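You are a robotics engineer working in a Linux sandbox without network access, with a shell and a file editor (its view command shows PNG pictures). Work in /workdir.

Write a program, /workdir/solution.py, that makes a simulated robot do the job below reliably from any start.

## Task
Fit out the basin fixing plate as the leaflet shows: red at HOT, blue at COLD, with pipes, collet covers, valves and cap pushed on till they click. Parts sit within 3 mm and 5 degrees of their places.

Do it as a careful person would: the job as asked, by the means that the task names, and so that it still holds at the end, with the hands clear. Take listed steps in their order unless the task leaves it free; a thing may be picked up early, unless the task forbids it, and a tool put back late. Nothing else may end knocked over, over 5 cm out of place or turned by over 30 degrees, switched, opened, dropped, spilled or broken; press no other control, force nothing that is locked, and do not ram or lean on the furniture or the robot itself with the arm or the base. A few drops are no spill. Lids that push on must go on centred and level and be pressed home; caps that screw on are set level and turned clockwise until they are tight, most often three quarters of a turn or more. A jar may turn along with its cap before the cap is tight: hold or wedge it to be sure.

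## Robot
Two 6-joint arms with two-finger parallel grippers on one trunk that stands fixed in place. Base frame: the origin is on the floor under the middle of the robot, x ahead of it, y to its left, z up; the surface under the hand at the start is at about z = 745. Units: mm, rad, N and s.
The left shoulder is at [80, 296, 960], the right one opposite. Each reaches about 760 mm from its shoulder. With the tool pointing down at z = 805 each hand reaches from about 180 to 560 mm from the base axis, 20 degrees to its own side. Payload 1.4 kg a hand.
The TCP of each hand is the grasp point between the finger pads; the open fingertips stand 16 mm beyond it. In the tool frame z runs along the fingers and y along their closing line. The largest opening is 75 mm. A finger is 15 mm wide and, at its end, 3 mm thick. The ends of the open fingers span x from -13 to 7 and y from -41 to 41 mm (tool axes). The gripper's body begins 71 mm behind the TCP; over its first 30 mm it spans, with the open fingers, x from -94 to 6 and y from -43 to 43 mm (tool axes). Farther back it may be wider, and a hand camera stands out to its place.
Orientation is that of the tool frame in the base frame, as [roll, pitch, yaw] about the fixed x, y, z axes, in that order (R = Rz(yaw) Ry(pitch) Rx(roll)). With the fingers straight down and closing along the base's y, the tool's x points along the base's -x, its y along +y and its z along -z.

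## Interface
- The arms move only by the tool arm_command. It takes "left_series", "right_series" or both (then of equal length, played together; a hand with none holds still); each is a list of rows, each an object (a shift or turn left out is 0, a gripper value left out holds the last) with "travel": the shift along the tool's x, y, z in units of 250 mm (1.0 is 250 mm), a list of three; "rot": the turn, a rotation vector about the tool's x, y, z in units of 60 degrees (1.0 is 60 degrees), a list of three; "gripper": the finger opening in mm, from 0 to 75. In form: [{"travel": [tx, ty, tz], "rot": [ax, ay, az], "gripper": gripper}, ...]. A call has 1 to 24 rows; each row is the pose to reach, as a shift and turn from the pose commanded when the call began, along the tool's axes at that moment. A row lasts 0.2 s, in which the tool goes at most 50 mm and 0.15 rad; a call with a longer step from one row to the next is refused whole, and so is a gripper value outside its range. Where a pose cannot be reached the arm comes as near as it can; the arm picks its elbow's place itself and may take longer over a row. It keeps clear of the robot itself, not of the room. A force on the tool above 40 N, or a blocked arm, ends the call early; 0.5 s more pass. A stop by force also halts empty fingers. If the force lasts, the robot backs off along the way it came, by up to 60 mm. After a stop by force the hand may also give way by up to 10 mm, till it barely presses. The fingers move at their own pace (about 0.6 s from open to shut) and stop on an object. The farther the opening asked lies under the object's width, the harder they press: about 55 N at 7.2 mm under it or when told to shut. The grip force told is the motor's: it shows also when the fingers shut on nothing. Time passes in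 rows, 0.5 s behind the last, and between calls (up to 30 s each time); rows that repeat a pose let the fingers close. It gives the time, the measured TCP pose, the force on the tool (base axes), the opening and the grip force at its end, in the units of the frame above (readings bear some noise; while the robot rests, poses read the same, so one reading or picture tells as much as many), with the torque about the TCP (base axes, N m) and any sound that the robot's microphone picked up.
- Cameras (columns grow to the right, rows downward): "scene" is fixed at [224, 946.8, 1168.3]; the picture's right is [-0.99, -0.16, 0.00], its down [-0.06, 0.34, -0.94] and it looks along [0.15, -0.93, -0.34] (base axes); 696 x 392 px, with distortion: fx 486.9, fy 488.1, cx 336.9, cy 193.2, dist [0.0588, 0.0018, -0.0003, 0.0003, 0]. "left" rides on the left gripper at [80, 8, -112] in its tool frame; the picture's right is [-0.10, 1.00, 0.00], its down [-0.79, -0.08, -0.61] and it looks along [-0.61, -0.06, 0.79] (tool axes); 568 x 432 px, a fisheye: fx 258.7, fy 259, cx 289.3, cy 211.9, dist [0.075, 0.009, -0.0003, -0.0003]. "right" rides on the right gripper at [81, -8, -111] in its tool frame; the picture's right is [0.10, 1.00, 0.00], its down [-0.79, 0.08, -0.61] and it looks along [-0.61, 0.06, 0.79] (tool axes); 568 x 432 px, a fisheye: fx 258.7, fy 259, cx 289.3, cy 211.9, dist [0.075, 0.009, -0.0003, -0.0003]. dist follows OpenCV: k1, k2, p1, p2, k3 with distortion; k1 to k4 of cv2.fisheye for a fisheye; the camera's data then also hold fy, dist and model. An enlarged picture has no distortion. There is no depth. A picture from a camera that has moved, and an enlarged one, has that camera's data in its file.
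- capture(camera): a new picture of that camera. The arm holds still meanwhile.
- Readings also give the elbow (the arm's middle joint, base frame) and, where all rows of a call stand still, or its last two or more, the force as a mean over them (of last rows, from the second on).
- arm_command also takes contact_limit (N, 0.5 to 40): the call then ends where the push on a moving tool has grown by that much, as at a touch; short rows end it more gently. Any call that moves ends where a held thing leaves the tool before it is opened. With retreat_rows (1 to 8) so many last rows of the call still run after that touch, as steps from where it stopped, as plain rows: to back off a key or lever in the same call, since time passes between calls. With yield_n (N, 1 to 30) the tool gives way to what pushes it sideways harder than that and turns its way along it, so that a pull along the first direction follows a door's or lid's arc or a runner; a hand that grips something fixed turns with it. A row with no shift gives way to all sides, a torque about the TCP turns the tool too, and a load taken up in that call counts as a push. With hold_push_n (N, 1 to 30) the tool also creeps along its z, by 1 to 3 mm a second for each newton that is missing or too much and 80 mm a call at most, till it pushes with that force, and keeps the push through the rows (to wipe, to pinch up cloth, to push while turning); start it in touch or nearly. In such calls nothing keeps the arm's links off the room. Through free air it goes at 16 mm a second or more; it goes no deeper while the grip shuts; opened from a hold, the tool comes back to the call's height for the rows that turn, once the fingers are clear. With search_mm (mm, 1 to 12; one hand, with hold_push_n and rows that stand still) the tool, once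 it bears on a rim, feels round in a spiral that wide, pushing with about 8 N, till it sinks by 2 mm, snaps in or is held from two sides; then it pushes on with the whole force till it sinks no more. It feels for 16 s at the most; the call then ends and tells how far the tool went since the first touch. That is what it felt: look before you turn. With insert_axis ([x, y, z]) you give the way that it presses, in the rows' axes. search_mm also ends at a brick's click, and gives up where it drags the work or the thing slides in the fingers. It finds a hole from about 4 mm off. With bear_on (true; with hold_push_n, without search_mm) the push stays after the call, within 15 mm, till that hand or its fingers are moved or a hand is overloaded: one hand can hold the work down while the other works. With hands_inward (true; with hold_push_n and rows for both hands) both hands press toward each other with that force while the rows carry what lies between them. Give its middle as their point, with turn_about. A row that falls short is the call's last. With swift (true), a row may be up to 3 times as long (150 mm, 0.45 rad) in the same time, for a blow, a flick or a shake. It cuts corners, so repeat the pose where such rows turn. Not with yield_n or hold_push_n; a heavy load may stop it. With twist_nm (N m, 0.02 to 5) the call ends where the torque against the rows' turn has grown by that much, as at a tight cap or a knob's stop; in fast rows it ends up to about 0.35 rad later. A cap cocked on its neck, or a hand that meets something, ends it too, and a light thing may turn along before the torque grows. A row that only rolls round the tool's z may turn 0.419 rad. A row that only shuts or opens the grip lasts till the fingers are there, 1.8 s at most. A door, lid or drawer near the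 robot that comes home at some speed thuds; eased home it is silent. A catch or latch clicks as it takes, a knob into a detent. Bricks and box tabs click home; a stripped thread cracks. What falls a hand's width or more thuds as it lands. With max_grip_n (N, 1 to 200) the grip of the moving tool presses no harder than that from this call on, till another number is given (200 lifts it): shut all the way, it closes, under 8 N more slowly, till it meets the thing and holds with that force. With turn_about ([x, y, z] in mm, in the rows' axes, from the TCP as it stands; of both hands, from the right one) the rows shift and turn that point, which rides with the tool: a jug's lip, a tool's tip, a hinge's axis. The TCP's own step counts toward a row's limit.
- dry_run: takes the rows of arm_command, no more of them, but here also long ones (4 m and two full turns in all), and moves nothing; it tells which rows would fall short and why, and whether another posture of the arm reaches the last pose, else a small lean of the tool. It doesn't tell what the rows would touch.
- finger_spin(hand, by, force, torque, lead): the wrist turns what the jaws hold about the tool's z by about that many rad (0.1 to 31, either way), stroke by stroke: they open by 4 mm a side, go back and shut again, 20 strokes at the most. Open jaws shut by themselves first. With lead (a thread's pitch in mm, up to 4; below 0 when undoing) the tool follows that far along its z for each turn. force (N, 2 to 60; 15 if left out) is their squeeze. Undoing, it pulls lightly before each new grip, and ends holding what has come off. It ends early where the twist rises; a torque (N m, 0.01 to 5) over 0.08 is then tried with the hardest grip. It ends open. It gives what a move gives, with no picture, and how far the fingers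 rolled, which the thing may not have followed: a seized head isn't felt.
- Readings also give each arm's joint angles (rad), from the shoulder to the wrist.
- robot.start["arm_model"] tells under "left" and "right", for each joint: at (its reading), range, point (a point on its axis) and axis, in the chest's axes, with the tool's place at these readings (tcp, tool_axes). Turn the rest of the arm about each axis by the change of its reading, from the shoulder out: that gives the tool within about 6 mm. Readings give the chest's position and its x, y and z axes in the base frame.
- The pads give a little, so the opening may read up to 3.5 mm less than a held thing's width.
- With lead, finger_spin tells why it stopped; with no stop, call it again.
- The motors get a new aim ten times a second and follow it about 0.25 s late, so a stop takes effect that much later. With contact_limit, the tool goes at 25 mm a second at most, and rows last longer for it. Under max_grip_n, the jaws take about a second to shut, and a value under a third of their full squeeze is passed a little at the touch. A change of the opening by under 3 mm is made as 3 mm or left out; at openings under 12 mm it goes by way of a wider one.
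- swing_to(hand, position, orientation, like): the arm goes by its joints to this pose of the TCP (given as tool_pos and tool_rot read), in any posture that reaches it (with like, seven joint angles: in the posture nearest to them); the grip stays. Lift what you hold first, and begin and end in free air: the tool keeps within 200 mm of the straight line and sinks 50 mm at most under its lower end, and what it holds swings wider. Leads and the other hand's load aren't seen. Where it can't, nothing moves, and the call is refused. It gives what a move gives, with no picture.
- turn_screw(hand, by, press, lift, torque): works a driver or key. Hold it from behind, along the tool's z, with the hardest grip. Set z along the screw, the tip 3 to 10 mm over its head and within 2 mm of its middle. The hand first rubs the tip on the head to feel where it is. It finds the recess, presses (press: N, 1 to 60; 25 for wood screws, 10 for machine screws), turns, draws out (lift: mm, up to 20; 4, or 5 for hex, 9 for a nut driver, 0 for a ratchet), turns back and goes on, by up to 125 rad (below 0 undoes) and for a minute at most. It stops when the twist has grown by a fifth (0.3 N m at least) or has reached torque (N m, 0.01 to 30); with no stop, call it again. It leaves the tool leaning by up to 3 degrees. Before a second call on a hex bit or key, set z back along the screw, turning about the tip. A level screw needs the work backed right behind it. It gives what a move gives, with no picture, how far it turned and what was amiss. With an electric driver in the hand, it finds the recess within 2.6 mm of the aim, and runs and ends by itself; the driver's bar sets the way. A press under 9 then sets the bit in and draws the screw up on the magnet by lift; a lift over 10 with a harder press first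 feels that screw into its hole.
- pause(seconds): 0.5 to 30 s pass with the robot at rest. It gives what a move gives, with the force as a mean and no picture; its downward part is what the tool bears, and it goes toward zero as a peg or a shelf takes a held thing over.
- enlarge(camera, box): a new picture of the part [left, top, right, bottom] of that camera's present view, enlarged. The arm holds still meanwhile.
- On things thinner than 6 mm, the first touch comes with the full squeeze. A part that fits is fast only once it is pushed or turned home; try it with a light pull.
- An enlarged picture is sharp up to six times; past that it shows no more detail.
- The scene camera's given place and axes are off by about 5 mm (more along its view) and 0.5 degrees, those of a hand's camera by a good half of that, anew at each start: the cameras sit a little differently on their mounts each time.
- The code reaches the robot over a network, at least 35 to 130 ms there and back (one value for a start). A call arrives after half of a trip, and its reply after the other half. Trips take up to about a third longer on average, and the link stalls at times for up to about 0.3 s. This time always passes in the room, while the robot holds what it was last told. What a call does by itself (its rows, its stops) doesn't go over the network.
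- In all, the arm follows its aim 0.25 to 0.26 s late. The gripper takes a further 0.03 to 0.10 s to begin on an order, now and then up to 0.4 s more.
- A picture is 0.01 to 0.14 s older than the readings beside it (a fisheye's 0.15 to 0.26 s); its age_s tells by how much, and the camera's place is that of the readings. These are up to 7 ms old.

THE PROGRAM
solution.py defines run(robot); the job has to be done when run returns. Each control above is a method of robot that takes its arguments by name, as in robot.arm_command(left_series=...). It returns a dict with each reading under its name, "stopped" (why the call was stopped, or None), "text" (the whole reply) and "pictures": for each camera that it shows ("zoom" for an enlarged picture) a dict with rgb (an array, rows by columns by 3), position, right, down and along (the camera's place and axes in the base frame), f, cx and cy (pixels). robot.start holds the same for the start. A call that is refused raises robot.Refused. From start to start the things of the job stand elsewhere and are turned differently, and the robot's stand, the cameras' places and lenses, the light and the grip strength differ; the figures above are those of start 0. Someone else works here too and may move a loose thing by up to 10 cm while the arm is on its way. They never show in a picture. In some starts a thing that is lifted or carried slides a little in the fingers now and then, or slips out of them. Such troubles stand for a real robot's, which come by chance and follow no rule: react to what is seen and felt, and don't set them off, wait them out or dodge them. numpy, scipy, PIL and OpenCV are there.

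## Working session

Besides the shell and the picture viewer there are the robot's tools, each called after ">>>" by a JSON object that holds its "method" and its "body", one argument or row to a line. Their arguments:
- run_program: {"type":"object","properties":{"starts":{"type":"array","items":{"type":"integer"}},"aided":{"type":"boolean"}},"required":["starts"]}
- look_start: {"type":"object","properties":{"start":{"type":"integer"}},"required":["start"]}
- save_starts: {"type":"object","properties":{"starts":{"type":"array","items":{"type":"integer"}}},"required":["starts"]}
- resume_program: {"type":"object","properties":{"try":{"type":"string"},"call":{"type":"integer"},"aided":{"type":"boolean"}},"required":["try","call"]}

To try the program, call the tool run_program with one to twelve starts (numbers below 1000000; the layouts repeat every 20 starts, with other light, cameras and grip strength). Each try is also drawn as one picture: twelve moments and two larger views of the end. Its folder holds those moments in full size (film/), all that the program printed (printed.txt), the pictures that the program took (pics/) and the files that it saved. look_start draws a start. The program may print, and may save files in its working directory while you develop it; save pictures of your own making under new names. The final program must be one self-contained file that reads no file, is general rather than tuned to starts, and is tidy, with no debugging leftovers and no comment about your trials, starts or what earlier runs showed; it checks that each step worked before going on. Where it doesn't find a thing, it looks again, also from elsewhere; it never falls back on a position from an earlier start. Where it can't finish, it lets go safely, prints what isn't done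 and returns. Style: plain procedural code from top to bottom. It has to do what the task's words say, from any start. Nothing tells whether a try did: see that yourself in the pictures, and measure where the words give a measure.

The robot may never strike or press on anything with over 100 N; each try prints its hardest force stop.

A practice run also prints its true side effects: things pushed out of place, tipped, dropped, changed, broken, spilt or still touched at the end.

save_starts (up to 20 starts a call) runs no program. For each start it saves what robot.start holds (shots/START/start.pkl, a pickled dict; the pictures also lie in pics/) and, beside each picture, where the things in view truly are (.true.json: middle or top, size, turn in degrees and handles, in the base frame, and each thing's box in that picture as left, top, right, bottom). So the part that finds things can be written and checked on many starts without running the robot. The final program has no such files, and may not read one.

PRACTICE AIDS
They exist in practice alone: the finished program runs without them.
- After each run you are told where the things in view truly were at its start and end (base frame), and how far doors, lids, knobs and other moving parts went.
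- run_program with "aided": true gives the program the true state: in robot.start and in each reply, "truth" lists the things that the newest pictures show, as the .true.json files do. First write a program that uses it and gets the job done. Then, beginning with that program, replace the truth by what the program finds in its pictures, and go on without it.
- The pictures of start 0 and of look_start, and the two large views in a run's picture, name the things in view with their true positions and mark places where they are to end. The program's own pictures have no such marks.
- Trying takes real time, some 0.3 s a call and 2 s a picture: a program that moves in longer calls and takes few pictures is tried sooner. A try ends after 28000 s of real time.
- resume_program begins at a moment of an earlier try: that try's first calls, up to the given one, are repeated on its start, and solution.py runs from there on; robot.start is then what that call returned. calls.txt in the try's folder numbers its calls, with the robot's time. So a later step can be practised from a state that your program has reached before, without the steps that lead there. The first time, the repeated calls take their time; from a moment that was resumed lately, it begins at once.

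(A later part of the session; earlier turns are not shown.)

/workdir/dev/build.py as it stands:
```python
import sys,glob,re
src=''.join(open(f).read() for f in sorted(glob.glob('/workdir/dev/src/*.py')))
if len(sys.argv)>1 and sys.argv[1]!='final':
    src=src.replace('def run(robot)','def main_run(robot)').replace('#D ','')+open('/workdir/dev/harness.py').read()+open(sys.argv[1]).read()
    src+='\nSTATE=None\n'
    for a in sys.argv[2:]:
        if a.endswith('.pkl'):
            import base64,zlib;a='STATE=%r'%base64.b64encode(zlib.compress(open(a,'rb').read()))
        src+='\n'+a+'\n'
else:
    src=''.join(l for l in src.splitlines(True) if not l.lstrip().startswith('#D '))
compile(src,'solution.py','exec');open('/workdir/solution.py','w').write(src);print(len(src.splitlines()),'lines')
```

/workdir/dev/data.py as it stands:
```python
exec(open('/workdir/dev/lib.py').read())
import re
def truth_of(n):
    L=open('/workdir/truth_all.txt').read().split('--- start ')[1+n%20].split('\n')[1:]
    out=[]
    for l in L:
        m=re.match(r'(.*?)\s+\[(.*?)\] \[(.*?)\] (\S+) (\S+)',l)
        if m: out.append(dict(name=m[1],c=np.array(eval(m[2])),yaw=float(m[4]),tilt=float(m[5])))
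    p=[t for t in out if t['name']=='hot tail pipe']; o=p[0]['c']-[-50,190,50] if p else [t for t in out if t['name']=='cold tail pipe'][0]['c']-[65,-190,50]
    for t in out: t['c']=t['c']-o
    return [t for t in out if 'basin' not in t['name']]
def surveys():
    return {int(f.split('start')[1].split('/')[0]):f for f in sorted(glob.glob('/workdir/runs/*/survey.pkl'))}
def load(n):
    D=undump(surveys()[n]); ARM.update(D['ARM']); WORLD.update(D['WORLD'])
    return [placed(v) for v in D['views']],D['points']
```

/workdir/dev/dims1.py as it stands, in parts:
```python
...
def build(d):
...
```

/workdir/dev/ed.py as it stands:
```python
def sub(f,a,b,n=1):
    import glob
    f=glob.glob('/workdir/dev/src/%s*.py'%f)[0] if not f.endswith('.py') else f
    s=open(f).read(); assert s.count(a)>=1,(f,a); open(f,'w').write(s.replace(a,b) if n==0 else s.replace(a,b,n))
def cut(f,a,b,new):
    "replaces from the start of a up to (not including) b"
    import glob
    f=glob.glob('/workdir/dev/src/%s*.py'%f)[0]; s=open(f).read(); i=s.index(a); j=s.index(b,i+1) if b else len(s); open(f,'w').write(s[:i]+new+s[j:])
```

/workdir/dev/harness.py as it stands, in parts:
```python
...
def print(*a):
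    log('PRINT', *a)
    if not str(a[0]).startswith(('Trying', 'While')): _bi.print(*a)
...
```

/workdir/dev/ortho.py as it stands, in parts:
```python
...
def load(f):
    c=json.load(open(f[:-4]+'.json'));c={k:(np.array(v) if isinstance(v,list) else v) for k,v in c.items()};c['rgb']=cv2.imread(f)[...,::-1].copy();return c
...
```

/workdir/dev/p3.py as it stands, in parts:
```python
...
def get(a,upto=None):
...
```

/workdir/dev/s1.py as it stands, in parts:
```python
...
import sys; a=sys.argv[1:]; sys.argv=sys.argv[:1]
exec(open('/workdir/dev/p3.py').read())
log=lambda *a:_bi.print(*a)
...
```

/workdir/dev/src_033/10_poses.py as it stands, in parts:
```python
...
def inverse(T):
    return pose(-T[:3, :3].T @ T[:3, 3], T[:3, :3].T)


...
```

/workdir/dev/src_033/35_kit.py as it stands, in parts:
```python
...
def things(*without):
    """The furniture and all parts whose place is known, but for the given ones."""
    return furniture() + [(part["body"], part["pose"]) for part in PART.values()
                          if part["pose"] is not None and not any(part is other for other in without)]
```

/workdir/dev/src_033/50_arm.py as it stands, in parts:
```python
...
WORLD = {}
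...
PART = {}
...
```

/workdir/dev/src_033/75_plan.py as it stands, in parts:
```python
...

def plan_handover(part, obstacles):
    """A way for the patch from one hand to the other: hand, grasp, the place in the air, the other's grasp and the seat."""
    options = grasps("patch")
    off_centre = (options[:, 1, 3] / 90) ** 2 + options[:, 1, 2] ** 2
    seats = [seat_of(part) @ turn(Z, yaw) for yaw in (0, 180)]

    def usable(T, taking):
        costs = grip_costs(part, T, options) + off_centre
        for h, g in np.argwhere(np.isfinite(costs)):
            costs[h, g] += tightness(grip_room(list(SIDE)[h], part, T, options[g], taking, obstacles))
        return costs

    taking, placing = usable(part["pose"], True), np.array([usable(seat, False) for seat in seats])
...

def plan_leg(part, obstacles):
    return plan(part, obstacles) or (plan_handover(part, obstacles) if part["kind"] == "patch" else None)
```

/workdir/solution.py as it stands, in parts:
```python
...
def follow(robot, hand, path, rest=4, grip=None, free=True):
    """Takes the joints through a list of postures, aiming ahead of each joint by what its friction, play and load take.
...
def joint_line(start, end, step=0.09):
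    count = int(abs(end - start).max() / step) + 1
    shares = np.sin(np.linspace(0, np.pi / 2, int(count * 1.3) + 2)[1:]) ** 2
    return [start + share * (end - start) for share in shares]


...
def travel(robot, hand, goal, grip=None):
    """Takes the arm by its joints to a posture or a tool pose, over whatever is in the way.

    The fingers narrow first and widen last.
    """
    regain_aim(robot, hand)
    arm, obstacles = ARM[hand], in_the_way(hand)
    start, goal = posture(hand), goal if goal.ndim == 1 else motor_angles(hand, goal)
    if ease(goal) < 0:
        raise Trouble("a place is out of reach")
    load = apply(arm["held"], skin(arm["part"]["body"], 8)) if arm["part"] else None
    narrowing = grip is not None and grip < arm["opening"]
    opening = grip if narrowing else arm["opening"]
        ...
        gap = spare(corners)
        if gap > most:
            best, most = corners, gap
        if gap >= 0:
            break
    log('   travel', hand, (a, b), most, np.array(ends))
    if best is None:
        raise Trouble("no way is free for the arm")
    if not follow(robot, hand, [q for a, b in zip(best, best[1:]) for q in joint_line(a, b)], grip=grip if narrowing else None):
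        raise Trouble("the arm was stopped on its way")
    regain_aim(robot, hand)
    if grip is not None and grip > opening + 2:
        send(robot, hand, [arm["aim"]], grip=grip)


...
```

```bash
cd /workdir && cat dev/p3.py | head -40; ls runs/0{24,25,26,29,30}_start*/state_patch_* | awk -F/ '{print $2"/"$3}' | tr '\n' ' '
```

```text
# planner diagnostics: python3 dev/p3.py state.pkl|N "part name"
import sys,pickle,os
exec(open('/workdir/dev/data.py').read()); os.chdir('/tmp'); exec(open('/workdir/dev/harness.py').read())
def get(a,upto=None):
    if a.endswith('.pkl'): load_state(pickle.load(open('/workdir/'+a,'rb')))
    else:
        D=pickle.load(open('/tmp/parts_%s.pkl'%a,'rb')); S=pickle.load(open('/workdir/runs/014_start0/state_red_pipe_49.pkl','rb'))
        WORLD.update(S['WORLD']); WORLD.update(D['WORLD']); list_parts()
        for h in SIDE: ARM[h]={**S['ARM'][h],**D['ARM'][h],'trail':TRAIL.copy(),'held':None}
        for k,p in D['PART'].items(): PART[k]['pose']=p['pose']
        for k,p in PART.items():
            if k==upto: break
            p.update(pose=seat_of(p),fitted=True)
def why(hand,part,T,grasp,taking,obstacles):
    at,opening=reach_pose(part,T,grasp),opening_for(part,taking); rise,sideways=rise_for(part,T),part['kind']=='patch'
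    checks = [('at',at, opening, 0.7), ('at+3',shifted(at, 3 * Z), opening, 3.5 - 2 * sideways)]+[('back%d'%b,at @ pose(-b * Z), opening, 3.5 - 2 * sideways) for b in (15, 30, STAND_OFF)]+[('up%d'%u,shifted(tipped(T,grasp,1)@grasp if is_low_patch(part,T) else at, u * Z), WIDTH[part["kind"]], 3.5) for u in np.linspace(rise / 3, rise, 3)]
    names=['plate','board','bench','plinth']+['leaflet']*len(WORLD['leaflet'])+[k for k,p in PART.items() if p is not part and p['pose'] is not None]+['itself']
    for tag,place,width,wanted in checks:
        q=motor_angles(hand,place)
        if not ease(q)>.04: return tag,'ease',q.round(2)
        for nm,o in zip(names,obstacles+([(part['body'],T)] if width==opening and not sideways else [])):
            g=room(hand,q,width,[o])-wanted
            if g<0: return tag,nm,round(float(g),1)
    return 'ok',
if __name__=='__main__' and len(sys.argv)>2:
    import collections
    get(sys.argv[1],sys.argv[2]); part=PART[sys.argv[2]]; opts=grasps(part['kind']); print(part['pose'].round(2)[:3], 'robot frame',apply(inverse(WORLD['base']),apply(part['pose'],part['body']['middle'])))
    lean=np.degrees(np.arccos(-opts[:,2,2].clip(-1,1)))
    for tag,T,taking in [('start',part['pose'],True),('seat',seat_of(part),False)]+[('seat180',seat_of(part)@turn(Z,180),False)]*(part['kind']=='patch'):
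        c=grip_costs(part,T,opts); print(tag,np.isfinite(c).sum(1))
        for h,hand in enumerate(SIDE):
            C=collections.defaultdict(list)
            for g in np.flatnonzero(np.isfinite(c[h])):
                w=why(hand,part,T,opts[g],taking,things(part)); C[w[:2]].append((int(round(lean[g])) if part['kind']!='patch' else int(g),*([w[2]] if len(w)>2 and w[1]!='ease' else [])))
            for k,v in C.items(): print('  ',hand,k,len(v),sorted(set(v),key=lambda x:-x[-1])[:10])
024_start56/state_patch_212.pkl 024_start57/state_patch_224.pkl 024_start57/state_patch_230.pkl 024_start58/state_patch_239.pkl 024_start58/state_patch_244.pkl 024_start59/state_patch_304.pkl 024_start60/state_patch_217.pkl 024_start61/state_patch_207.pkl 024_start65/state_patch_218.pkl 024_start74/state_patch_213.pkl 025_start62/state_patch_229.pkl 025_start67/state_patch_214.pkl 025_start69/state_patch_237.pkl 025_start70/state_patch_247.pkl 025_start71/state_patch_254.pkl 025_start72/state_patch_233.pkl 025_start73/state_patch_270.pkl 025_start77/state_patch_211.pkl 025_start83/state_patch_241.pkl 025_start84/state_patch_267.pkl 025_start86/state_patch_256.pkl 025_start88/state_patch_236.pkl 026_start106/state_patch_263.pkl 026_start108/state_patch_251.pkl 026_start75/state_patch_219.pkl 026_start76/state_patch_248.pkl 026_start78/state_patch_234.pkl 026_start79/state_patch_239.pkl 026_start80/state_patch_238.pkl 026_start81/state_patch_230.pkl 026_start85/state_patch_202.pkl 026_start90/state_patch_247.pkl 026_start94/state_patch_272.pkl 026_start97/state_patch_210.pkl 029_start100/state_patch_228.pkl 029_start101/state_patch_216.pkl 029_start102/state_patch_213.pkl 029_start105/state_patch_253.pkl 029_start107/state_patch_245.pkl 029_start110/state_patch_246.pkl 029_start114/state_patch_226.pkl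 029_start117/state_patch_257.pkl 029_start124/state_patch_257.pkl 029_start126/state_patch_250.pkl 030_start104/state_patch_293.pkl 030_start70/state_patch_223.pkl 030_start71/state_patch_244.pkl 030_start72/state_patch_232.pkl 030_start81/state_patch_221.pkl 030_start88/state_patch_251.pkl 
```

```bash
cd /workdir && cat > dev/p12.py <<'EOF'
# is a hand-over on the same long edge feasible?
import sys; a=sys.argv[1:]; sys.argv=sys.argv[:1]
exec(open('/workdir/dev/p3.py').read())
import time
log=lambda *a:_bi.print(*[round(float(x),2) if isinstance(x,float) else x for x in a])
src=open('/workdir/dev/src/75_plan.py').read().replace('#D ','')
f=src[src.index('def plan_handover'):src.index('def plan_leg')].replace('for yaw in (0, 180)]','for yaw in (0,)]')
exec(f)
for s in '026_start80/state_patch_238 026_start81/state_patch_230 025_start88/state_patch_236 025_start72/state_patch_233 025_start73/state_patch_270 026_start94/state_patch_272 026_start75/state_patch_219 026_start76/state_patch_248 026_start97/state_patch_210 026_start78/state_patch_234 026_start79/state_patch_239'.split():
    get('runs/'+s+'.pkl'); p=PART['patch']; t=time.time(); _bi.print(s[:12],inverse(WORLD['base'])[:2,3].round(),end=' ')
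    r=plan_handover(p,things(p)); _bi.print('   ',r and (r[1][:3,0].round(1),r[3][:3,0].round(1)),round(time.time()-t))
EOF
timeout 570 python3 dev/p12.py
```

```text
026_start80/ [536.  65.]     None 10
026_start81/ [528.  62.]     None 5
025_start88/ [524. 117.]     None 9
025_start72/ [531.  34.]     None 5
025_start73/ [590. 120.] handover plan 7.04 left [-39.  60.   6.] [ 0.9 -0.3  0. ] [-39. -75.   6.] [0.9 0.5 0. ] [-43.8 -40.7 262.2  -0.9  -0. ] 0.16
    (array([ 0.3,  0.9, -0. ]), array([ 0.5, -0.9, -0. ])) 11
026_start94/ [528.  75.]     None 12
026_start75/ [522. -27.]     None 4
026_start76/ [518. 124.]     None 7
026_start97/ [575.  -9.]     None 4
026_start78/ [528. 121.]     None 10
026_start79/ [588. 121.] handover plan 3.53 left [-39.  60.   6.] [ 0.9 -0.3  0. ] [-39. -75.   6.] [0.9 0.5 0. ] [-41.5 -39.9 259.5  -0.8   0.1] -0.28
    (array([ 0.3,  0.9, -0. ]), array([ 0.5, -0.9, -0. ])) 9
```

```bash
cd /workdir && grep -n "joint_line" dev/src/*.py && python3 - <<'EOF'
exec(open('/workdir/dev/ed.py').read())
sub('75','''    The fingers narrow first and widen last.
''','''    It goes gently with a part in the hand. The fingers narrow first and widen last.
''')
sub('75','''    if not follow(robot, hand, [q for a, b in zip(best, best[1:]) for q in joint_line(a, b)], grip=grip if narrowing else None):
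''','''    path = [q for a, b in zip(best, best[1:]) for q in joint_line(a, b, 0.04 if arm["part"] else 0.09)]
    if not follow(robot, hand, path, grip=grip if narrowing else None):
''')
EOF
python3 dev/build.py final && python3 dev/unused.py; cp solution.py dev/final_037.py; diff dev/final_033.py solution.py
```

```text
dev/src/50_arm.py:278:def joint_line(start, end, step=0.09):
dev/src/70_survey.py:45:        follow(robot, hand, joint_line(posture(hand), ARM[hand]["parked"]), rest=0)
dev/src/70_survey.py:49:                follow(robot, hand, joint_line(posture(hand), q))
dev/src/70_survey.py:51:            follow(robot, hand, joint_line(posture(hand), ARM[hand]["parked"]), rest=0)
dev/src/75_plan.py:69:    if not follow(robot, hand, [q for a, b in zip(best, best[1:]) for q in joint_line(a, b)], grip=grip if narrowing else None):
2267 lines
unused top run
longest [(127, 1614), (127, 1722), (127, 1821), (127, 1897), (128, 956), (129, 1317), (130, 762), (130, 1119), (130, 1281), (130, 1392), (130, 1395), (130, 2112)] 0 63
1403c1403
<     The fingers narrow first and widen last.
---
>     It goes gently with a part in the hand. The fingers narrow first and widen last.
1439c1439,1440
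<     if not follow(robot, hand, [q for a, b in zip(best, best[1:]) for q in joint_line(a, b)], grip=grip if narrowing else None):
---
>     path = [q for a, b in zip(best, best[1:]) for q in joint_line(a, b, 0.04 if arm["part"] else 0.09)]
>     if not follow(robot, hand, path, grip=grip if narrowing else None):
```

```bash
cd /workdir && grep -n "\btop\b" solution.py | grep -v '"""\|#' | head; cat dev/unused.py | head -20
```

```text
1101:    middle, half, top = (face[:, 1].max() + face[:, 1].min()) / 2, np.ptp(face[:, 1]) / 2 + 30, face[:, 2].max() + 25
1102:    back = plane[1] * top + 15
1103:    body = shape([slabs([(z, plane[1] * z - 3, back, -half, half) for z in (BENCH, top)], "white")])
import ast,re,collections
src=open('/workdir/solution.py').read();tree=ast.parse(src)
loads=collections.Counter(n.id for n in ast.walk(tree) if isinstance(n,ast.Name) and isinstance(n.ctx,ast.Load))
top=set()
for n in tree.body:
    names=[n.name] if isinstance(n,(ast.FunctionDef,ast.ClassDef)) else [a.asname or a.name for a in n.names] if isinstance(n,(ast.Import,ast.ImportFrom)) else [m.id for t in getattr(n,'targets',[]) for m in ast.walk(t) if isinstance(m,ast.Name)]
    for name in names:
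        top.add(name)
        if not loads[name]: print('unused top',name)
for f in ast.walk(tree):
    if isinstance(f,ast.FunctionDef):
        st={n.id for n in ast.walk(f) if isinstance(n,ast.Name) and isinstance(n.ctx,ast.Store)}|{a.arg for a in f.args.args}
        ld={n.id for n in ast.walk(f) if isinstance(n,ast.Name) and isinstance(n.ctx,ast.Load)}
        inner={g.name for g in ast.walk(f) if isinstance(g,ast.FunctionDef) and g is not f}
        if st-ld-{'_'}: print('unused local',f.name,st-ld-{'_'})
        if (st|inner)&top: print('shadows',f.name,(st|inner)&top)
keys={k.arg for n in ast.walk(tree) if isinstance(n,ast.Call) and (getattr(n.func,'id','')=='dict' or getattr(n.func,'attr','')=='update') for k in n.keywords if k.arg}
for k in keys:
    if '"%s"'%k not in src: print('unread key',k)
print('longest',sorted((len(l),i+1) for i,l in enumerate(src.splitlines()))[-12:], sum(len(l)>130 for l in src.splitlines()), sum(len(l)>120 for l in src.splitlines()))
```

>>> {"method": "run_program", "body": {
  "starts": [156,150,152,157]
}}

```text
start 156: the program ran to its end; ended at 1523 s after 614 calls; force stops 0; side effects: none; picture: runs/037_start156/film.png
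truly, at the start (base frame, mm): chrome pipe rose middle [477.0, 386.0, 763.0], turned 116.0 degrees; chrome pipe rose middle [393.0, 83.0, 763.0], turned 148.0 degrees; moisture board patch middle [590.0, 410.0, 779.0], turned -90.0 degrees; waste pipe collar middle [496.0, -275.0, 762.0], turned 157.0 degrees; hot tail pipe middle [480.0, 310.0, 807.0], turned -90.0 degrees; hot collet cover middle [358.0, -131.0, 756.0], turned -43.0 degrees; hot stop valve middle [339.0, 362.0, 762.0], turned 99.0 degrees; cold tail pipe middle [595.0, -70.0, 807.0], turned -90.0 degrees; cold collet cover middle [415.0, 310.0, 762.0], turned -90.0 degrees; cold stop valve middle [512.0, -206.0, 774.0], turned -28.0 degrees; waste tail pipe middle [567.0, -184.0, 772.0], turned -133.0 degrees; waste test cap middle [596.0, -291.0, 767.0], turned -48.0 degrees; basin fixing plate middle [530.0, 120.0, 798.0], turned -90.0 degrees; basin tails board middle [510.0, 120.0, 762.0], turned -90.0 degrees
truly, at the end (base frame, mm): chrome pipe rose middle [530.0, 189.0, 839.0], turned 94.0 degrees; chrome pipe rose middle [531.0, 50.0, 839.0], turned 159.0 degrees; moisture board patch middle [530.0, 120.0, 827.0], turned 90.0 degrees; waste pipe collar middle [530.0, 120.0, 839.0], turned 147.0 degrees; hot tail pipe middle [530.0, 190.0, 833.0], turned -104.0 degrees; hot stop valve middle [524.0, 190.0, 892.0], turned -90.0 degrees; cold tail pipe middle [530.0, 50.0, 833.0], turned -86.0 degrees; cold stop valve middle [524.0, 50.0, 892.0], turned -91.0 degrees; waste tail pipe middle [530.0, 120.0, 828.0], turned -119.0 degrees; waste test cap middle [530.0, 120.0, 864.0], turned -29.0 degrees
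Trying again: the red valve slipped out of the fingers.
All parts are fitted.

start 150: the program ran to its end; ended at 1322 s after 562 calls; force stops 0; side effects: none; picture: runs/037_start150/film.png
truly, at the start (base frame, mm): chrome pipe rose middle [452.0, 322.0, 763.0], turned 114.0 degrees; chrome pipe rose middle [254.0, -28.0, 751.0], turned 138.0 degrees; moisture board patch middle [590.0, 260.0, 779.0], turned -90.0 degrees; waste pipe collar middle [564.0, -342.0, 762.0], turned 176.0 degrees; hot tail pipe middle [480.0, 160.0, 807.0], turned -90.0 degrees; hot collet cover middle [316.0, -255.0, 750.0], turned -138.0 degrees; hot stop valve middle [378.0, 266.0, 770.0], turned -141.0 degrees; cold tail pipe middle [595.0, -220.0, 807.0], turned -90.0 degrees; cold collet cover middle [277.0, 69.0, 750.0], turned -112.0 degrees; cold stop valve middle [510.0, -399.0, 771.0], turned -43.0 degrees; waste tail pipe middle [557.0, -249.0, 773.0], turned -97.0 degrees; waste test cap middle [596.0, -420.0, 767.0], turned -36.0 degrees; basin fixing plate middle [530.0, -30.0, 798.0], turned -90.0 degrees; basin tails board middle [510.0, -30.0, 762.0], turned -90.0 degrees
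truly, at the end (base frame, mm): chrome pipe rose middle [530.0, -100.0, 839.0], turned 42.0 degrees; chrome pipe rose middle [530.0, 39.0, 839.0], turned -165.0 degrees; moisture board patch middle [530.0, -31.0, 827.0], turned -90.0 degrees; waste pipe collar middle [531.0, -30.0, 839.0], turned -172.0 degrees; hot tail pipe middle [530.0, 40.0, 833.0], turned -89.0 degrees; hot stop valve middle [524.0, 40.0, 892.0], turned -90.0 degrees; cold tail pipe middle [530.0, -100.0, 833.0], turned -68.0 degrees; cold stop valve middle [524.0, -100.0, 892.0], turned -89.0 degrees; waste tail pipe middle [530.0, -30.0, 828.0], turned -143.0 degrees; waste test cap middle [530.0, -30.0, 864.0], turned -28.0 degrees
Trying again: no grip was found for the red valve.
Trying again: the red valve slipped out of the fingers.
All parts are fitted.

start 152: the program ran to its end; ended at 1225 s after 529 calls; force stops 0; side effects: none; picture: runs/037_start152/film.png
truly, at the start (base frame, mm): chrome pipe rose middle [499.0, 370.0, 763.0], turned -116.0 degrees; chrome pipe rose middle [308.0, -90.0, 751.0], turned -17.0 degrees; moisture board patch middle [590.0, 310.0, 779.0], turned -90.0 degrees; waste pipe collar middle [534.0, -187.0, 762.0], turned -134.0 degrees; hot tail pipe middle [480.0, 210.0, 807.0], turned -90.0 degrees; hot collet cover middle [363.0, -293.0, 758.0], turned 95.0 degrees; hot stop valve middle [306.0, 314.0, 759.0], turned 109.0 degrees; cold tail pipe middle [595.0, -170.0, 807.0], turned -90.0 degrees; cold collet cover middle [377.0, 205.0, 762.0], turned -5.0 degrees; cold stop valve middle [471.0, -402.0, 770.0], turned -141.0 degrees; waste tail pipe middle [607.0, -303.0, 773.0], turned 40.0 degrees; waste test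 cap middle [616.0, -416.0, 767.0], turned 72.0 degrees; basin fixing plate middle [530.0, 20.0, 798.0], turned -90.0 degrees; basin tails board middle [510.0, 20.0, 762.0], turned -90.0 degrees
truly, at the end (base frame, mm): chrome pipe rose middle [530.0, 89.0, 839.0], turned -161.0 degrees; chrome pipe rose middle [530.0, -50.0, 839.0], turned -39.0 degrees; moisture board patch middle [529.0, 20.0, 827.0], turned 90.0 degrees; waste pipe collar middle [530.0, 21.0, 839.0], turned -138.0 degrees; hot tail pipe middle [529.0, 90.0, 833.0], turned -101.0 degrees; hot collet cover middle [529.0, 90.0, 812.0], turned 128.0 degrees; hot stop valve middle [523.0, 90.0, 892.0], turned -90.0 degrees; cold tail pipe middle [530.0, -50.0, 833.0], turned -74.0 degrees; cold collet cover middle [530.0, -50.0, 812.0], turned -53.0 degrees; cold stop valve middle [524.0, -50.0, 892.0], turned -90.0 degrees; waste tail pipe middle [530.0, 20.0, 828.0], turned -78.0 degrees; waste test cap middle [530.0, 20.0, 864.0], turned 84.0 degrees
All parts are fitted.

start 157: the program ran to its end; ended at 1173 s after 528 calls; force stops 0; side effects: none; picture: runs/037_start157/film.png
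truly, at the start (base frame, mm): chrome pipe rose middle [507.0, 312.0, 763.0], turned 140.0 degrees; chrome pipe rose middle [422.0, -110.0, 763.0], turned -81.0 degrees; moisture board patch middle [640.0, 260.0, 779.0], turned -90.0 degrees; waste pipe collar middle [496.0, -233.0, 762.0], turned 0.0 degrees; hot tail pipe middle [530.0, 160.0, 807.0], turned -90.0 degrees; hot collet cover middle [441.0, -303.0, 762.0], turned -4.0 degrees; hot stop valve middle [459.0, 240.0, 788.0], turned -90.0 degrees; cold tail pipe middle [645.0, -220.0, 807.0], turned -90.0 degrees; cold collet cover middle [296.0, 40.0, 750.0], turned -33.0 degrees; cold stop valve middle [534.0, -365.0, 788.0], turned -90.0 degrees; waste tail pipe middle [630.0, -295.0, 802.0], turned -90.0 degrees; waste test cap middle [652.0, -393.0, 767.0], turned -152.0 degrees; basin tails board middle [560.0, -30.0, 762.0], turned -90.0 degrees; basin fixing plate middle [580.0, -30.0, 798.0], turned -90.0 degrees
truly, at the end (base frame, mm): chrome pipe rose middle [580.0, 40.0, 839.0], turned 133.0 degrees; chrome pipe rose middle [580.0, -100.0, 839.0], turned -90.0 degrees; moisture board patch middle [580.0, -29.0, 827.0], turned 90.0 degrees; waste pipe collar middle [580.0, -30.0, 839.0], turned 13.0 degrees; hot stop valve middle [573.0, 40.0, 892.0], turned -91.0 degrees; cold stop valve middle [574.0, -100.0, 892.0], turned -90.0 degrees; waste test cap middle [579.0, -30.0, 864.0], turned -143.0 degrees
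All parts are fitted.
```

View /workdir/runs/037_start157/film.png

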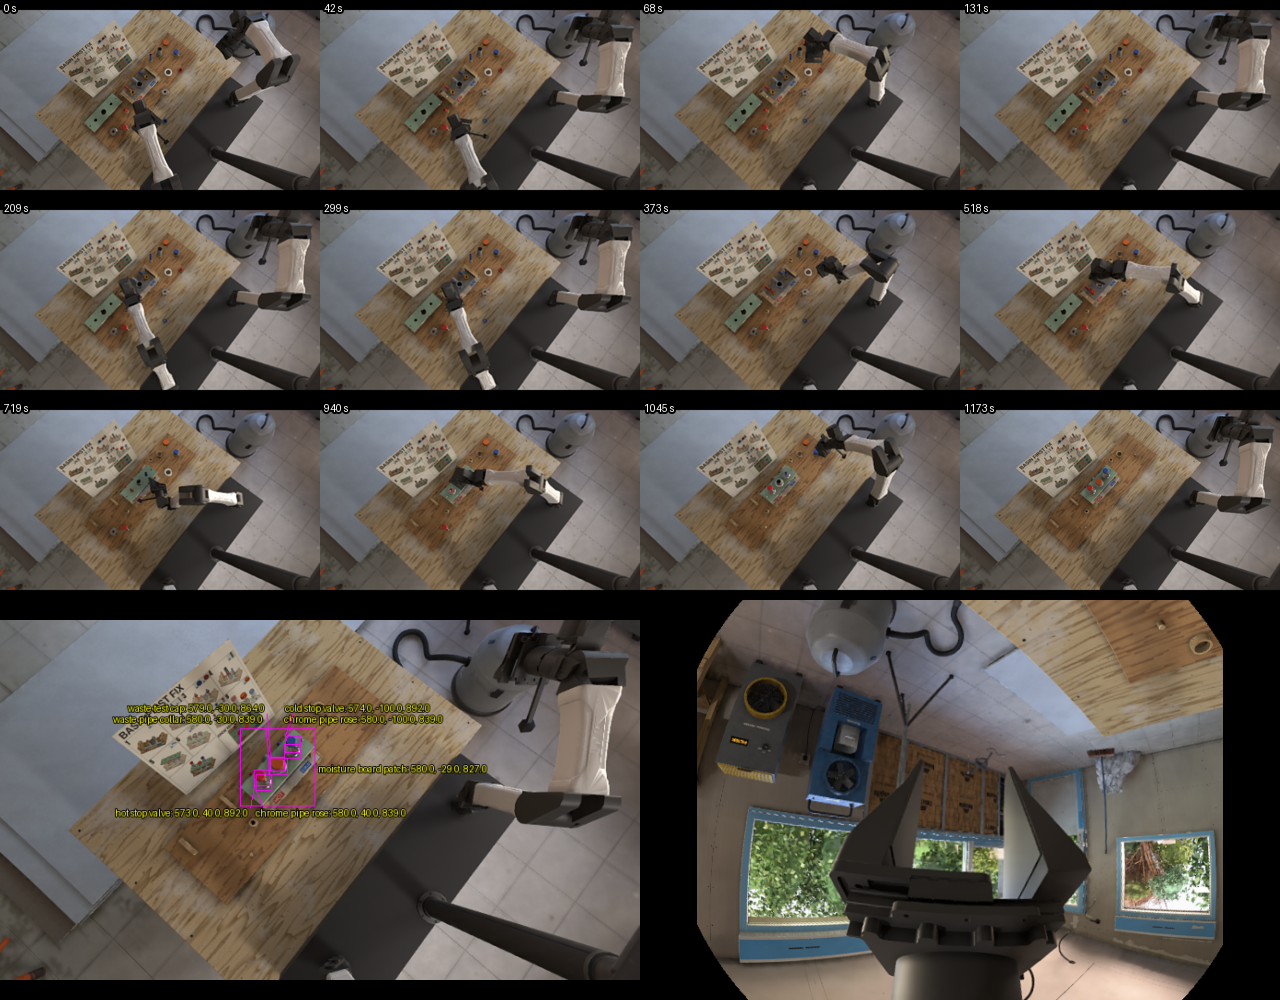

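>>> {"method": "run_program", "body": {
  "starts": [140,141,142,143]
}}

```text
start 140: the program ran to its end; ended at 1299 s after 537 calls; force stops 0; side effects: none; picture: runs/038_start140/film.png
truly, at the start (base frame, mm): chrome pipe rose middle [493.0, 310.0, 763.0], turned -81.0 degrees; chrome pipe rose middle [408.0, 193.0, 763.0], turned -177.0 degrees; moisture board patch middle [590.0, 360.0, 779.0], turned -90.0 degrees; waste pipe collar middle [441.0, -110.0, 762.0], turned 96.0 degrees; hot tail pipe middle [480.0, 260.0, 807.0], turned -90.0 degrees; hot collet cover middle [461.0, -200.0, 762.0], turned -144.0 degrees; hot stop valve middle [347.0, 352.0, 763.0], turned -94.0 degrees; cold tail pipe middle [595.0, -120.0, 807.0], turned -90.0 degrees; cold collet cover middle [298.0, 201.0, 750.0], turned -66.0 degrees; cold stop valve middle [504.0, -308.0, 771.0], turned -58.0 degrees; waste tail pipe middle [608.0, -161.0, 773.0], turned -116.0 degrees; waste test cap middle [567.0, -249.0, 767.0], turned 144.0 degrees; basin fixing plate middle [530.0, 70.0, 798.0], turned -90.0 degrees; basin tails board middle [510.0, 70.0, 762.0], turned -90.0 degrees
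truly, at the end (base frame, mm): chrome pipe rose middle [531.0, 0.0, 839.0], turned -172.0 degrees; chrome pipe rose middle [531.0, 140.0, 839.0], turned -179.0 degrees; moisture board patch middle [530.0, 71.0, 827.0], turned 90.0 degrees; waste pipe collar middle [530.0, 70.0, 839.0], turned 120.0 degrees; hot tail pipe middle [530.0, 140.0, 833.0], turned -94.0 degrees; hot collet cover middle [530.0, 140.0, 812.0], turned -75.0 degrees; hot stop valve middle [524.0, 140.0, 892.0], turned -91.0 degrees; cold tail pipe middle [530.0, 0.0, 833.0], turned -73.0 degrees; cold collet cover middle [530.0, 0.0, 812.0], turned -115.0 degrees; cold stop valve middle [524.0, 0.0, 892.0], turned -91.0 degrees; waste tail pipe middle [530.0, 70.0, 828.0], turned -134.0 degrees; waste test cap middle [530.0, 70.0, 864.0], turned 106.0 degrees
All parts are fitted.

start 141: the program ran to its end; ended at 1281 s after 554 calls; force stops 0; side effects: none; picture: runs/038_start141/film.png
truly, at the start (base frame, mm): chrome pipe rose middle [512.0, 410.0, 763.0], turned -112.0 degrees; chrome pipe rose middle [305.0, -56.0, 751.0], turned 20.0 degrees; moisture board patch middle [590.0, 360.0, 779.0], turned -90.0 degrees; waste pipe collar middle [504.0, -352.0, 762.0], turned -78.0 degrees; hot tail pipe middle [480.0, 260.0, 807.0], turned -90.0 degrees; hot collet cover middle [286.0, -170.0, 750.0], turned -173.0 degrees; hot stop valve middle [328.0, 361.0, 759.0], turned 82.0 degrees; cold tail pipe middle [595.0, -120.0, 807.0], turned -90.0 degrees; cold collet cover middle [294.0, 114.0, 750.0], turned 73.0 degrees; cold stop valve middle [472.0, -291.0, 771.0], turned -119.0 degrees; waste tail pipe middle [580.0, -195.0, 802.0], turned -90.0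 degrees; waste test cap middle [591.0, -318.0, 767.0], turned -85.0 degrees; basin fixing plate middle [530.0, 70.0, 798.0], turned -90.0 degrees; basin tails board middle [510.0, 70.0, 762.0], turned -90.0 degrees
truly, at the end (base frame, mm): chrome pipe rose middle [530.0, 140.0, 839.0], turned -135.0 degrees; chrome pipe rose middle [530.0, -1.0, 839.0], turned 71.0 degrees; moisture board patch middle [530.0, 71.0, 827.0], turned 90.0 degrees; waste pipe collar middle [529.0, 70.0, 839.0], turned -116.0 degrees; hot tail pipe middle [529.0, 140.0, 833.0], turned -105.0 degrees; hot collet cover middle [529.0, 140.0, 812.0], turned -143.0 degrees; hot stop valve middle [523.0, 140.0, 892.0], turned -90.0 degrees; cold tail pipe middle [530.0, 0.0, 833.0], turned -80.0 degrees; cold collet cover middle [530.0, 0.0, 812.0], turned 38.0 degrees; cold stop valve middle [524.0, 0.0, 892.0], turned -89.0 degrees; waste tail pipe middle [530.0, 70.0, 828.0], turned -46.0 degrees; waste test cap middle [530.0, 70.0, 864.0], turned -90.0 degrees
Trying again: the blue valve slipped out of the fingers.
All parts are fitted.

start 142: the program ran to its end; ended at 1138 s after 501 calls; force stops 0; side effects: none; picture: runs/038_start142/film.png
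truly, at the start (base frame, mm): chrome pipe rose middle [534.0, 402.0, 763.0], turned 146.0 degrees; chrome pipe rose middle [339.0, 4.0, 751.0], turned 158.0 degrees; moisture board patch middle [640.0, 310.0, 779.0], turned -90.0 degrees; waste pipe collar middle [516.0, -173.0, 762.0], turned -83.0 degrees; hot tail pipe middle [530.0, 210.0, 807.0], turned -90.0 degrees; hot collet cover middle [421.0, -204.0, 762.0], turned -97.0 degrees; hot stop valve middle [392.0, 301.0, 759.0], turned -151.0 degrees; cold tail pipe middle [645.0, -170.0, 807.0], turned -90.0 degrees; cold collet cover middle [321.0, 162.0, 750.0], turned 113.0 degrees; cold stop valve middle [534.0, -315.0, 788.0], turned -90.0 degrees; waste tail pipe middle [630.0, -245.0, 802.0], turned -90.0 degrees; waste test cap middle [602.0, -321.0, 767.0], turned 120.0 degrees; basin tails board middle [560.0, 20.0, 762.0], turned -90.0 degrees; basin fixing plate middle [580.0, 20.0, 798.0], turned -90.0 degrees
truly, at the end (base frame, mm): chrome pipe rose middle [580.0, 89.0, 839.0], turned 118.0 degrees; chrome pipe rose middle [579.0, -50.0, 839.0], turned 141.0 degrees; moisture board patch middle [579.0, 19.0, 827.0], turned -90.0 degrees; waste pipe collar middle [579.0, 20.0, 839.0], turned -80.0 degrees; hot tail pipe middle [579.0, 90.0, 833.0], turned -91.0 degrees; hot collet cover middle [579.0, 90.0, 812.0], turned -55.0 degrees; hot stop valve middle [573.0, 90.0, 892.0], turned -91.0 degrees; cold tail pipe middle [579.0, -50.0, 833.0], turned -82.0 degrees; cold collet cover middle [579.0, -50.0, 812.0], turned 72.0 degrees; cold stop valve middle [573.0, -50.0, 892.0], turned -89.0 degrees; waste tail pipe middle [579.0, 20.0, 828.0], turned -55.0 degrees; waste test cap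 middle [579.0, 20.0, 864.0], turned 118.0 degrees
All parts are fitted.

start 143: the program ran to its end; ended at 1401 s after 604 calls; force stops 0; side effects: none; picture: runs/038_start143/film.png
truly, at the start (base frame, mm): chrome pipe rose middle [454.0, 275.0, 763.0], turned 65.0 degrees; chrome pipe rose middle [396.0, -166.0, 763.0], turned 75.0 degrees; moisture board patch middle [590.0, 260.0, 779.0], turned -90.0 degrees; waste pipe collar middle [542.0, -227.0, 762.0], turned -5.0 degrees; hot tail pipe middle [480.0, 160.0, 807.0], turned -90.0 degrees; hot collet cover middle [382.0, -344.0, 762.0], turned 36.0 degrees; hot stop valve middle [316.0, 244.0, 759.0], turned 94.0 degrees; cold tail pipe middle [595.0, -220.0, 807.0], turned -90.0 degrees; cold collet cover middle [338.0, 56.0, 750.0], turned 178.0 degrees; cold stop valve middle [490.0, -400.0, 771.0], turned 98.0 degrees; waste tail pipe middle [605.0, -330.0, 773.0], turned 46.0 degrees; waste test cap middle [614.0, -394.0, 767.0], turned -155.0 degrees; basin fixing plate middle [530.0, -30.0, 798.0], turned -90.0 degrees; basin tails board middle [510.0, -30.0, 762.0], turned -90.0 degrees
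truly, at the end (base frame, mm): chrome pipe rose middle [531.0, -100.0, 839.0], turned 17.0 degrees; chrome pipe rose middle [530.0, 40.0, 839.0], turned 94.0 degrees; moisture board patch middle [530.0, -30.0, 827.0], turned -90.0 degrees; waste pipe collar middle [530.0, -30.0, 839.0], turned 3.0 degrees; hot tail pipe middle [530.0, 40.0, 833.0], turned -86.0 degrees; hot collet cover middle [530.0, 40.0, 812.0], turned 70.0 degrees; hot stop valve middle [524.0, 40.0, 892.0], turned -91.0 degrees; cold tail pipe middle [530.0, -100.0, 833.0], turned -72.0 degrees; cold collet cover middle [530.0, -100.0, 812.0], turned 148.0 degrees; cold stop valve middle [524.0, -100.0, 892.0], turned -90.0 degrees; waste tail pipe middle [530.0, -30.0, 828.0], turned -105.0 degrees; waste test cap middle [530.0, -30.0, 864.0], turned -140.0 degrees
All parts are fitted.
```

>>> {"method": "run_program", "body": {
  "starts": [145,146,147,148]
}}

```text
start 145: the program ran to its end; ended at 1295 s after 547 calls; force stops 0; side effects: none; picture: runs/039_start145/film.png
truly, at the start (base frame, mm): chrome pipe rose middle [502.0, 301.0, 763.0], turned 2.0 degrees; chrome pipe rose middle [336.0, 15.0, 751.0], turned 62.0 degrees; moisture board patch middle [640.0, 260.0, 779.0], turned -90.0 degrees; waste pipe collar middle [525.0, -215.0, 762.0], turned -104.0 degrees; hot tail pipe middle [530.0, 160.0, 807.0], turned -90.0 degrees; hot collet cover middle [334.0, -335.0, 750.0], turned -57.0 degrees; hot stop valve middle [391.0, 240.0, 759.0], turned -11.0 degrees; cold tail pipe middle [645.0, -220.0, 807.0], turned -90.0 degrees; cold collet cover middle [414.0, 124.0, 758.0], turned 128.0 degrees; cold stop valve middle [532.0, -480.0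, 766.0], turned -91.0 degrees; waste tail pipe middle [630.0, -295.0, 802.0], turned -90.0 degrees; waste test cap middle [607.0, -367.0, 767.0], turned 100.0 degrees
truly, at the end (base frame, mm): chrome pipe rose middle [579.0, -100.0, 839.0], turned -102.0 degrees; chrome pipe rose middle [579.0, 40.0, 839.0], turned 91.0 degrees; moisture board patch middle [579.0, -30.0, 827.0], turned -90.0 degrees; waste pipe collar middle [579.0, -30.0, 839.0], turned -111.0 degrees; hot tail pipe middle [579.0, 40.0, 833.0], turned -102.0 degrees; hot collet cover middle [579.0, 40.0, 812.0], turned 32.0 degrees; hot stop valve middle [573.0, 40.0, 892.0], turned -91.0 degrees; cold tail pipe middle [579.0, -100.0, 833.0], turned -61.0 degrees; cold collet cover middle [579.0, -100.0, 812.0], turned -8.0 degrees; cold stop valve middle [573.0, -100.0, 892.0], turned -90.0 degrees; waste tail pipe middle [579.0, -30.0, 828.0], turned -67.0 degrees; waste test cap middle [579.0, -30.0, 864.0], turned 102.0 degrees
All parts are fitted.

start 146: the program ran to its end; ended at 1238 s after 524 calls; force stops 0; side effects: none; picture: runs/039_start146/film.png
truly, at the start (base frame, mm): chrome pipe rose middle [524.0, 361.0, 763.0], turned 26.0 degrees; chrome pipe rose middle [447.0, -66.0, 763.0], turned 44.0 degrees; moisture board patch middle [640.0, 310.0, 779.0], turned -90.0 degrees; waste pipe collar middle [549.0, -192.0, 762.0], turned -8.0 degrees; hot tail pipe middle [530.0, 210.0, 807.0], turned -90.0 degrees; hot collet cover middle [458.0, -219.0, 762.0], turned -146.0 degrees; hot stop valve middle [378.0, 249.0, 759.0], turned 169.0 degrees; cold tail pipe middle [645.0, -170.0, 807.0], turned -90.0 degrees; cold collet cover middle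 [462.0, 174.0, 762.0], turned -93.0 degrees; cold stop valve middle [569.0, -379.0, 771.0], turned -7.0 degrees; waste tail pipe middle [649.0, -213.0, 773.0], turned 60.0 degrees; waste test cap middle [663.0, -306.0, 767.0], turned -170.0 degrees
truly, at the end (base frame, mm): chrome pipe rose middle [580.0, -51.0, 839.0], turned 7.0 degrees; chrome pipe rose middle [580.0, 91.0, 839.0], turned 80.0 degrees; moisture board patch middle [580.0, 19.0, 827.0], turned -90.0 degrees; waste pipe collar middle [581.0, 21.0, 839.0], turned -2.0 degrees; hot tail pipe middle [580.0, 90.0, 833.0], turned -100.0 degrees; hot collet cover middle [580.0, 90.0, 812.0], turned -84.0 degrees; hot stop valve middle [574.0, 90.0, 892.0], turned -90.0 degrees; cold tail pipe middle [580.0, -50.0, 833.0], turned -71.0 degrees; cold collet cover middle [580.0, -50.0, 812.0], turned -138.0 degrees; cold stop valve middle [574.0, -50.0, 892.0], turned -90.0 degrees; waste tail pipe middle [580.0, 20.0, 828.0], turned -180.0 degrees; waste test cap middle [580.0, 20.0, 864.0], turned -169.0 degrees
All parts are fitted.

start 147: the program ran to its end; ended at 1185 s after 490 calls; force stops 0; side effects: none; picture: runs/039_start147/film.png
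truly, at the start (base frame, mm): chrome pipe rose middle [455.0, 277.0, 763.0], turned 75.0 degrees; chrome pipe rose middle [324.0, -100.0, 751.0], turned 22.0 degrees; moisture board patch middle [590.0, 310.0, 779.0], turned -90.0 degrees; waste pipe collar middle [507.0, -171.0, 762.0], turned 85.0 degrees; hot tail pipe middle [480.0, 210.0, 807.0], turned -90.0 degrees; hot collet cover middle [389.0, -286.0, 762.0], turned -149.0 degrees; hot stop valve middle [338.0, 330.0, 762.0], turned 85.0 degrees; cold tail pipe middle [595.0, -170.0, 807.0], turned -90.0 degrees; cold collet cover middle [278.0, 158.0, 750.0], turned -97.0 degrees; cold stop valve middle [477.0, -382.0, 771.0], turned -13.0 degrees; waste tail pipe middle [620.0, -251.0, 773.0], turned 175.0 degrees; waste test cap middle [620.0, -318.0, 767.0], turned -15.0 degrees; basin fixing plate middle [530.0, 20.0, 798.0], turned -90.0 degrees; basin tails board middle [510.0, 20.0, 762.0], turned -90.0 degrees
truly, at the end (base frame, mm): chrome pipe rose middle [529.0, 90.0, 839.0], turned 59.0 degrees; chrome pipe rose middle [529.0, -49.0, 839.0], turned 9.0 degrees; moisture board patch middle [530.0, 20.0, 827.0], turned -90.0 degrees; waste pipe collar middle [529.0, 20.0, 839.0], turned 63.0 degrees; hot tail pipe middle [529.0, 90.0, 833.0], turned -97.0 degrees; hot collet cover middle [530.0, 90.0, 812.0], turned -150.0 degrees; hot stop valve middle [523.0, 90.0, 892.0], turned -91.0 degrees; cold tail pipe middle [529.0, -50.0, 833.0], turned -74.0 degrees; cold collet cover middle [529.0, -50.0, 812.0], turned -139.0 degrees; cold stop valve middle [523.0, -50.0, 892.0], turned -90.0 degrees; waste tail pipe middle [529.0, 20.0, 828.0], turned 164.0 degrees; waste test cap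 middle [529.0, 20.0, 864.0], turned -21.0 degrees
All parts are fitted.

start 148: the program ran to its end; ended at 1330 s after 553 calls; force stops 0; side effects: none; picture: runs/039_start148/film.png
truly, at the start (base frame, mm): chrome pipe rose middle [470.0, 503.0, 763.0], turned -56.0 degrees; chrome pipe rose middle [355.0, -46.0, 758.0], turned 96.0 degrees; moisture board patch middle [590.0, 410.0, 779.0], turned -90.0 degrees; waste pipe collar middle [467.0, -286.0, 762.0], turned 92.0 degrees; hot tail pipe middle [480.0, 310.0, 807.0], turned -90.0 degrees; hot collet cover middle [432.0, -112.0, 762.0], turned 121.0 degrees; hot stop valve middle [403.0, 365.0, 771.0], turned 28.0 degrees; cold tail pipe middle [595.0, -70.0, 807.0], turned -90.0 degrees; cold collet cover middle [281.0, 183.0, 750.0], turned 167.0 degrees; cold stop valve middle [484.0, -215.0, 788.0], turned -90.0 degrees; waste tail pipe middle [550.0, -195.0, 773.0], turned -153.0 degrees; waste test cap middle [573.0, -300.0, 767.0], turned -150.0 degrees; basin fixing plate middle [530.0, 120.0, 798.0], turned -90.0 degrees; basin tails board middle [510.0, 120.0, 762.0], turned -90.0 degrees
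truly, at the end (base frame, mm): chrome pipe rose middle [530.0, 190.0, 839.0], turned -102.0 degrees; chrome pipe rose middle [530.0, 49.0, 839.0], turned -137.0 degrees; moisture board patch middle [529.0, 120.0, 827.0], turned 90.0 degrees; waste pipe collar middle [530.0, 120.0, 839.0], turned 106.0 degrees; hot tail pipe middle [530.0, 189.0, 833.0], turned -115.0 degrees; hot collet cover middle [530.0, 189.0, 812.0], turned 145.0 degrees; hot stop valve middle [524.0, 189.0, 892.0], turned -90.0 degrees; cold tail pipe middle [529.0, 49.0, 833.0], turned -90.0 degrees; cold collet cover middle [529.0, 49.0, 812.0], turned -155.0 degrees; cold stop valve middle [523.0, 49.0, 892.0], turned -89.0 degrees; waste tail pipe middle [530.0, 119.0, 828.0], turned -85.0 degrees; waste test cap middle [530.0, 119.0, 864.0], turned -143.0 degrees
All parts are fitted.
```

```bash
cd /workdir; cmp solution.py runs/039_start148/solution.py && cmp solution.py runs/037_start156/solution.py && echo same; grep -n "^import\|^from" solution.py; grep -nE "open\(|pickle|truth|#D|imwrite|np\.load|np\.save|sleep" solution.py; grep -n "print(" solution.py; grep -nE "^\s*#" solution.py
```

```text
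same
2:import cv2
3:import numpy as np
4:from scipy.linalg import block_diag
5:from scipy.optimize import least_squares
6:from scipy.sparse import coo_matrix
7:from scipy.sparse.csgraph import connected_components
8:from scipy.spatial import ConvexHull
9:from scipy.spatial.transform import Rotation
2236:                print(f"While clearing the {hand} hand: {trouble}.")
2248:            print(f"Trying again: {trouble}.")
2264:        print(f"Stopped: {trouble}.")
2267:    print("Not fitted: " + ", ".join(missing) + "." if missing else "All parts are fitted.")
14:# ---------------------------------------------------------------- poses (4 x 4 matrices, mm)
89:# ---------------------------------------------------------------- shapes made of convex pieces
209:# ---------------------------------------------------------------- the kit and the hand
210:# The work frame has its origin on the board's top under the middle of the plate,
211:# x away from the labels, y toward HOT and z up. A part's z is its axis, from its foot.
325:# In the leaflet's order: name, kind, colour, place across the plate, height of the part's foot when it is home,
326:# and the height at which the foot meets what it goes into or over.
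342:# The patch is brittle and is held with no more than this force (N).
344:# Across the grip (mm), the heights of grips above the foot (mm) and the weight (N).
384:# ---------------------------------------------------------------- fitting shapes to pictures
523:# ---------------------------------------------------------------- the arms
856:# ---------------------------------------------------------------- learning the arms' errors from pictures
975:# ---------------------------------------------------------------- finding the plate
977:# Grey, white and chrome are all plain. As the bench is so too in places, what is also lighter or darker than it is distinct.
1107:# ---------------------------------------------------------------- finding the parts
1315:# ---------------------------------------------------------------- the first look round
1318:# For the left hand, in the robot's frame: the tool's place, azimuth, tilt and roll.
1374:# ---------------------------------------------------------------- planning grips and ways
1719:# ---------------------------------------------------------------- looking at parts
1935:# ---------------------------------------------------------------- handling parts
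2140:# ---------------------------------------------------------------- the job
```

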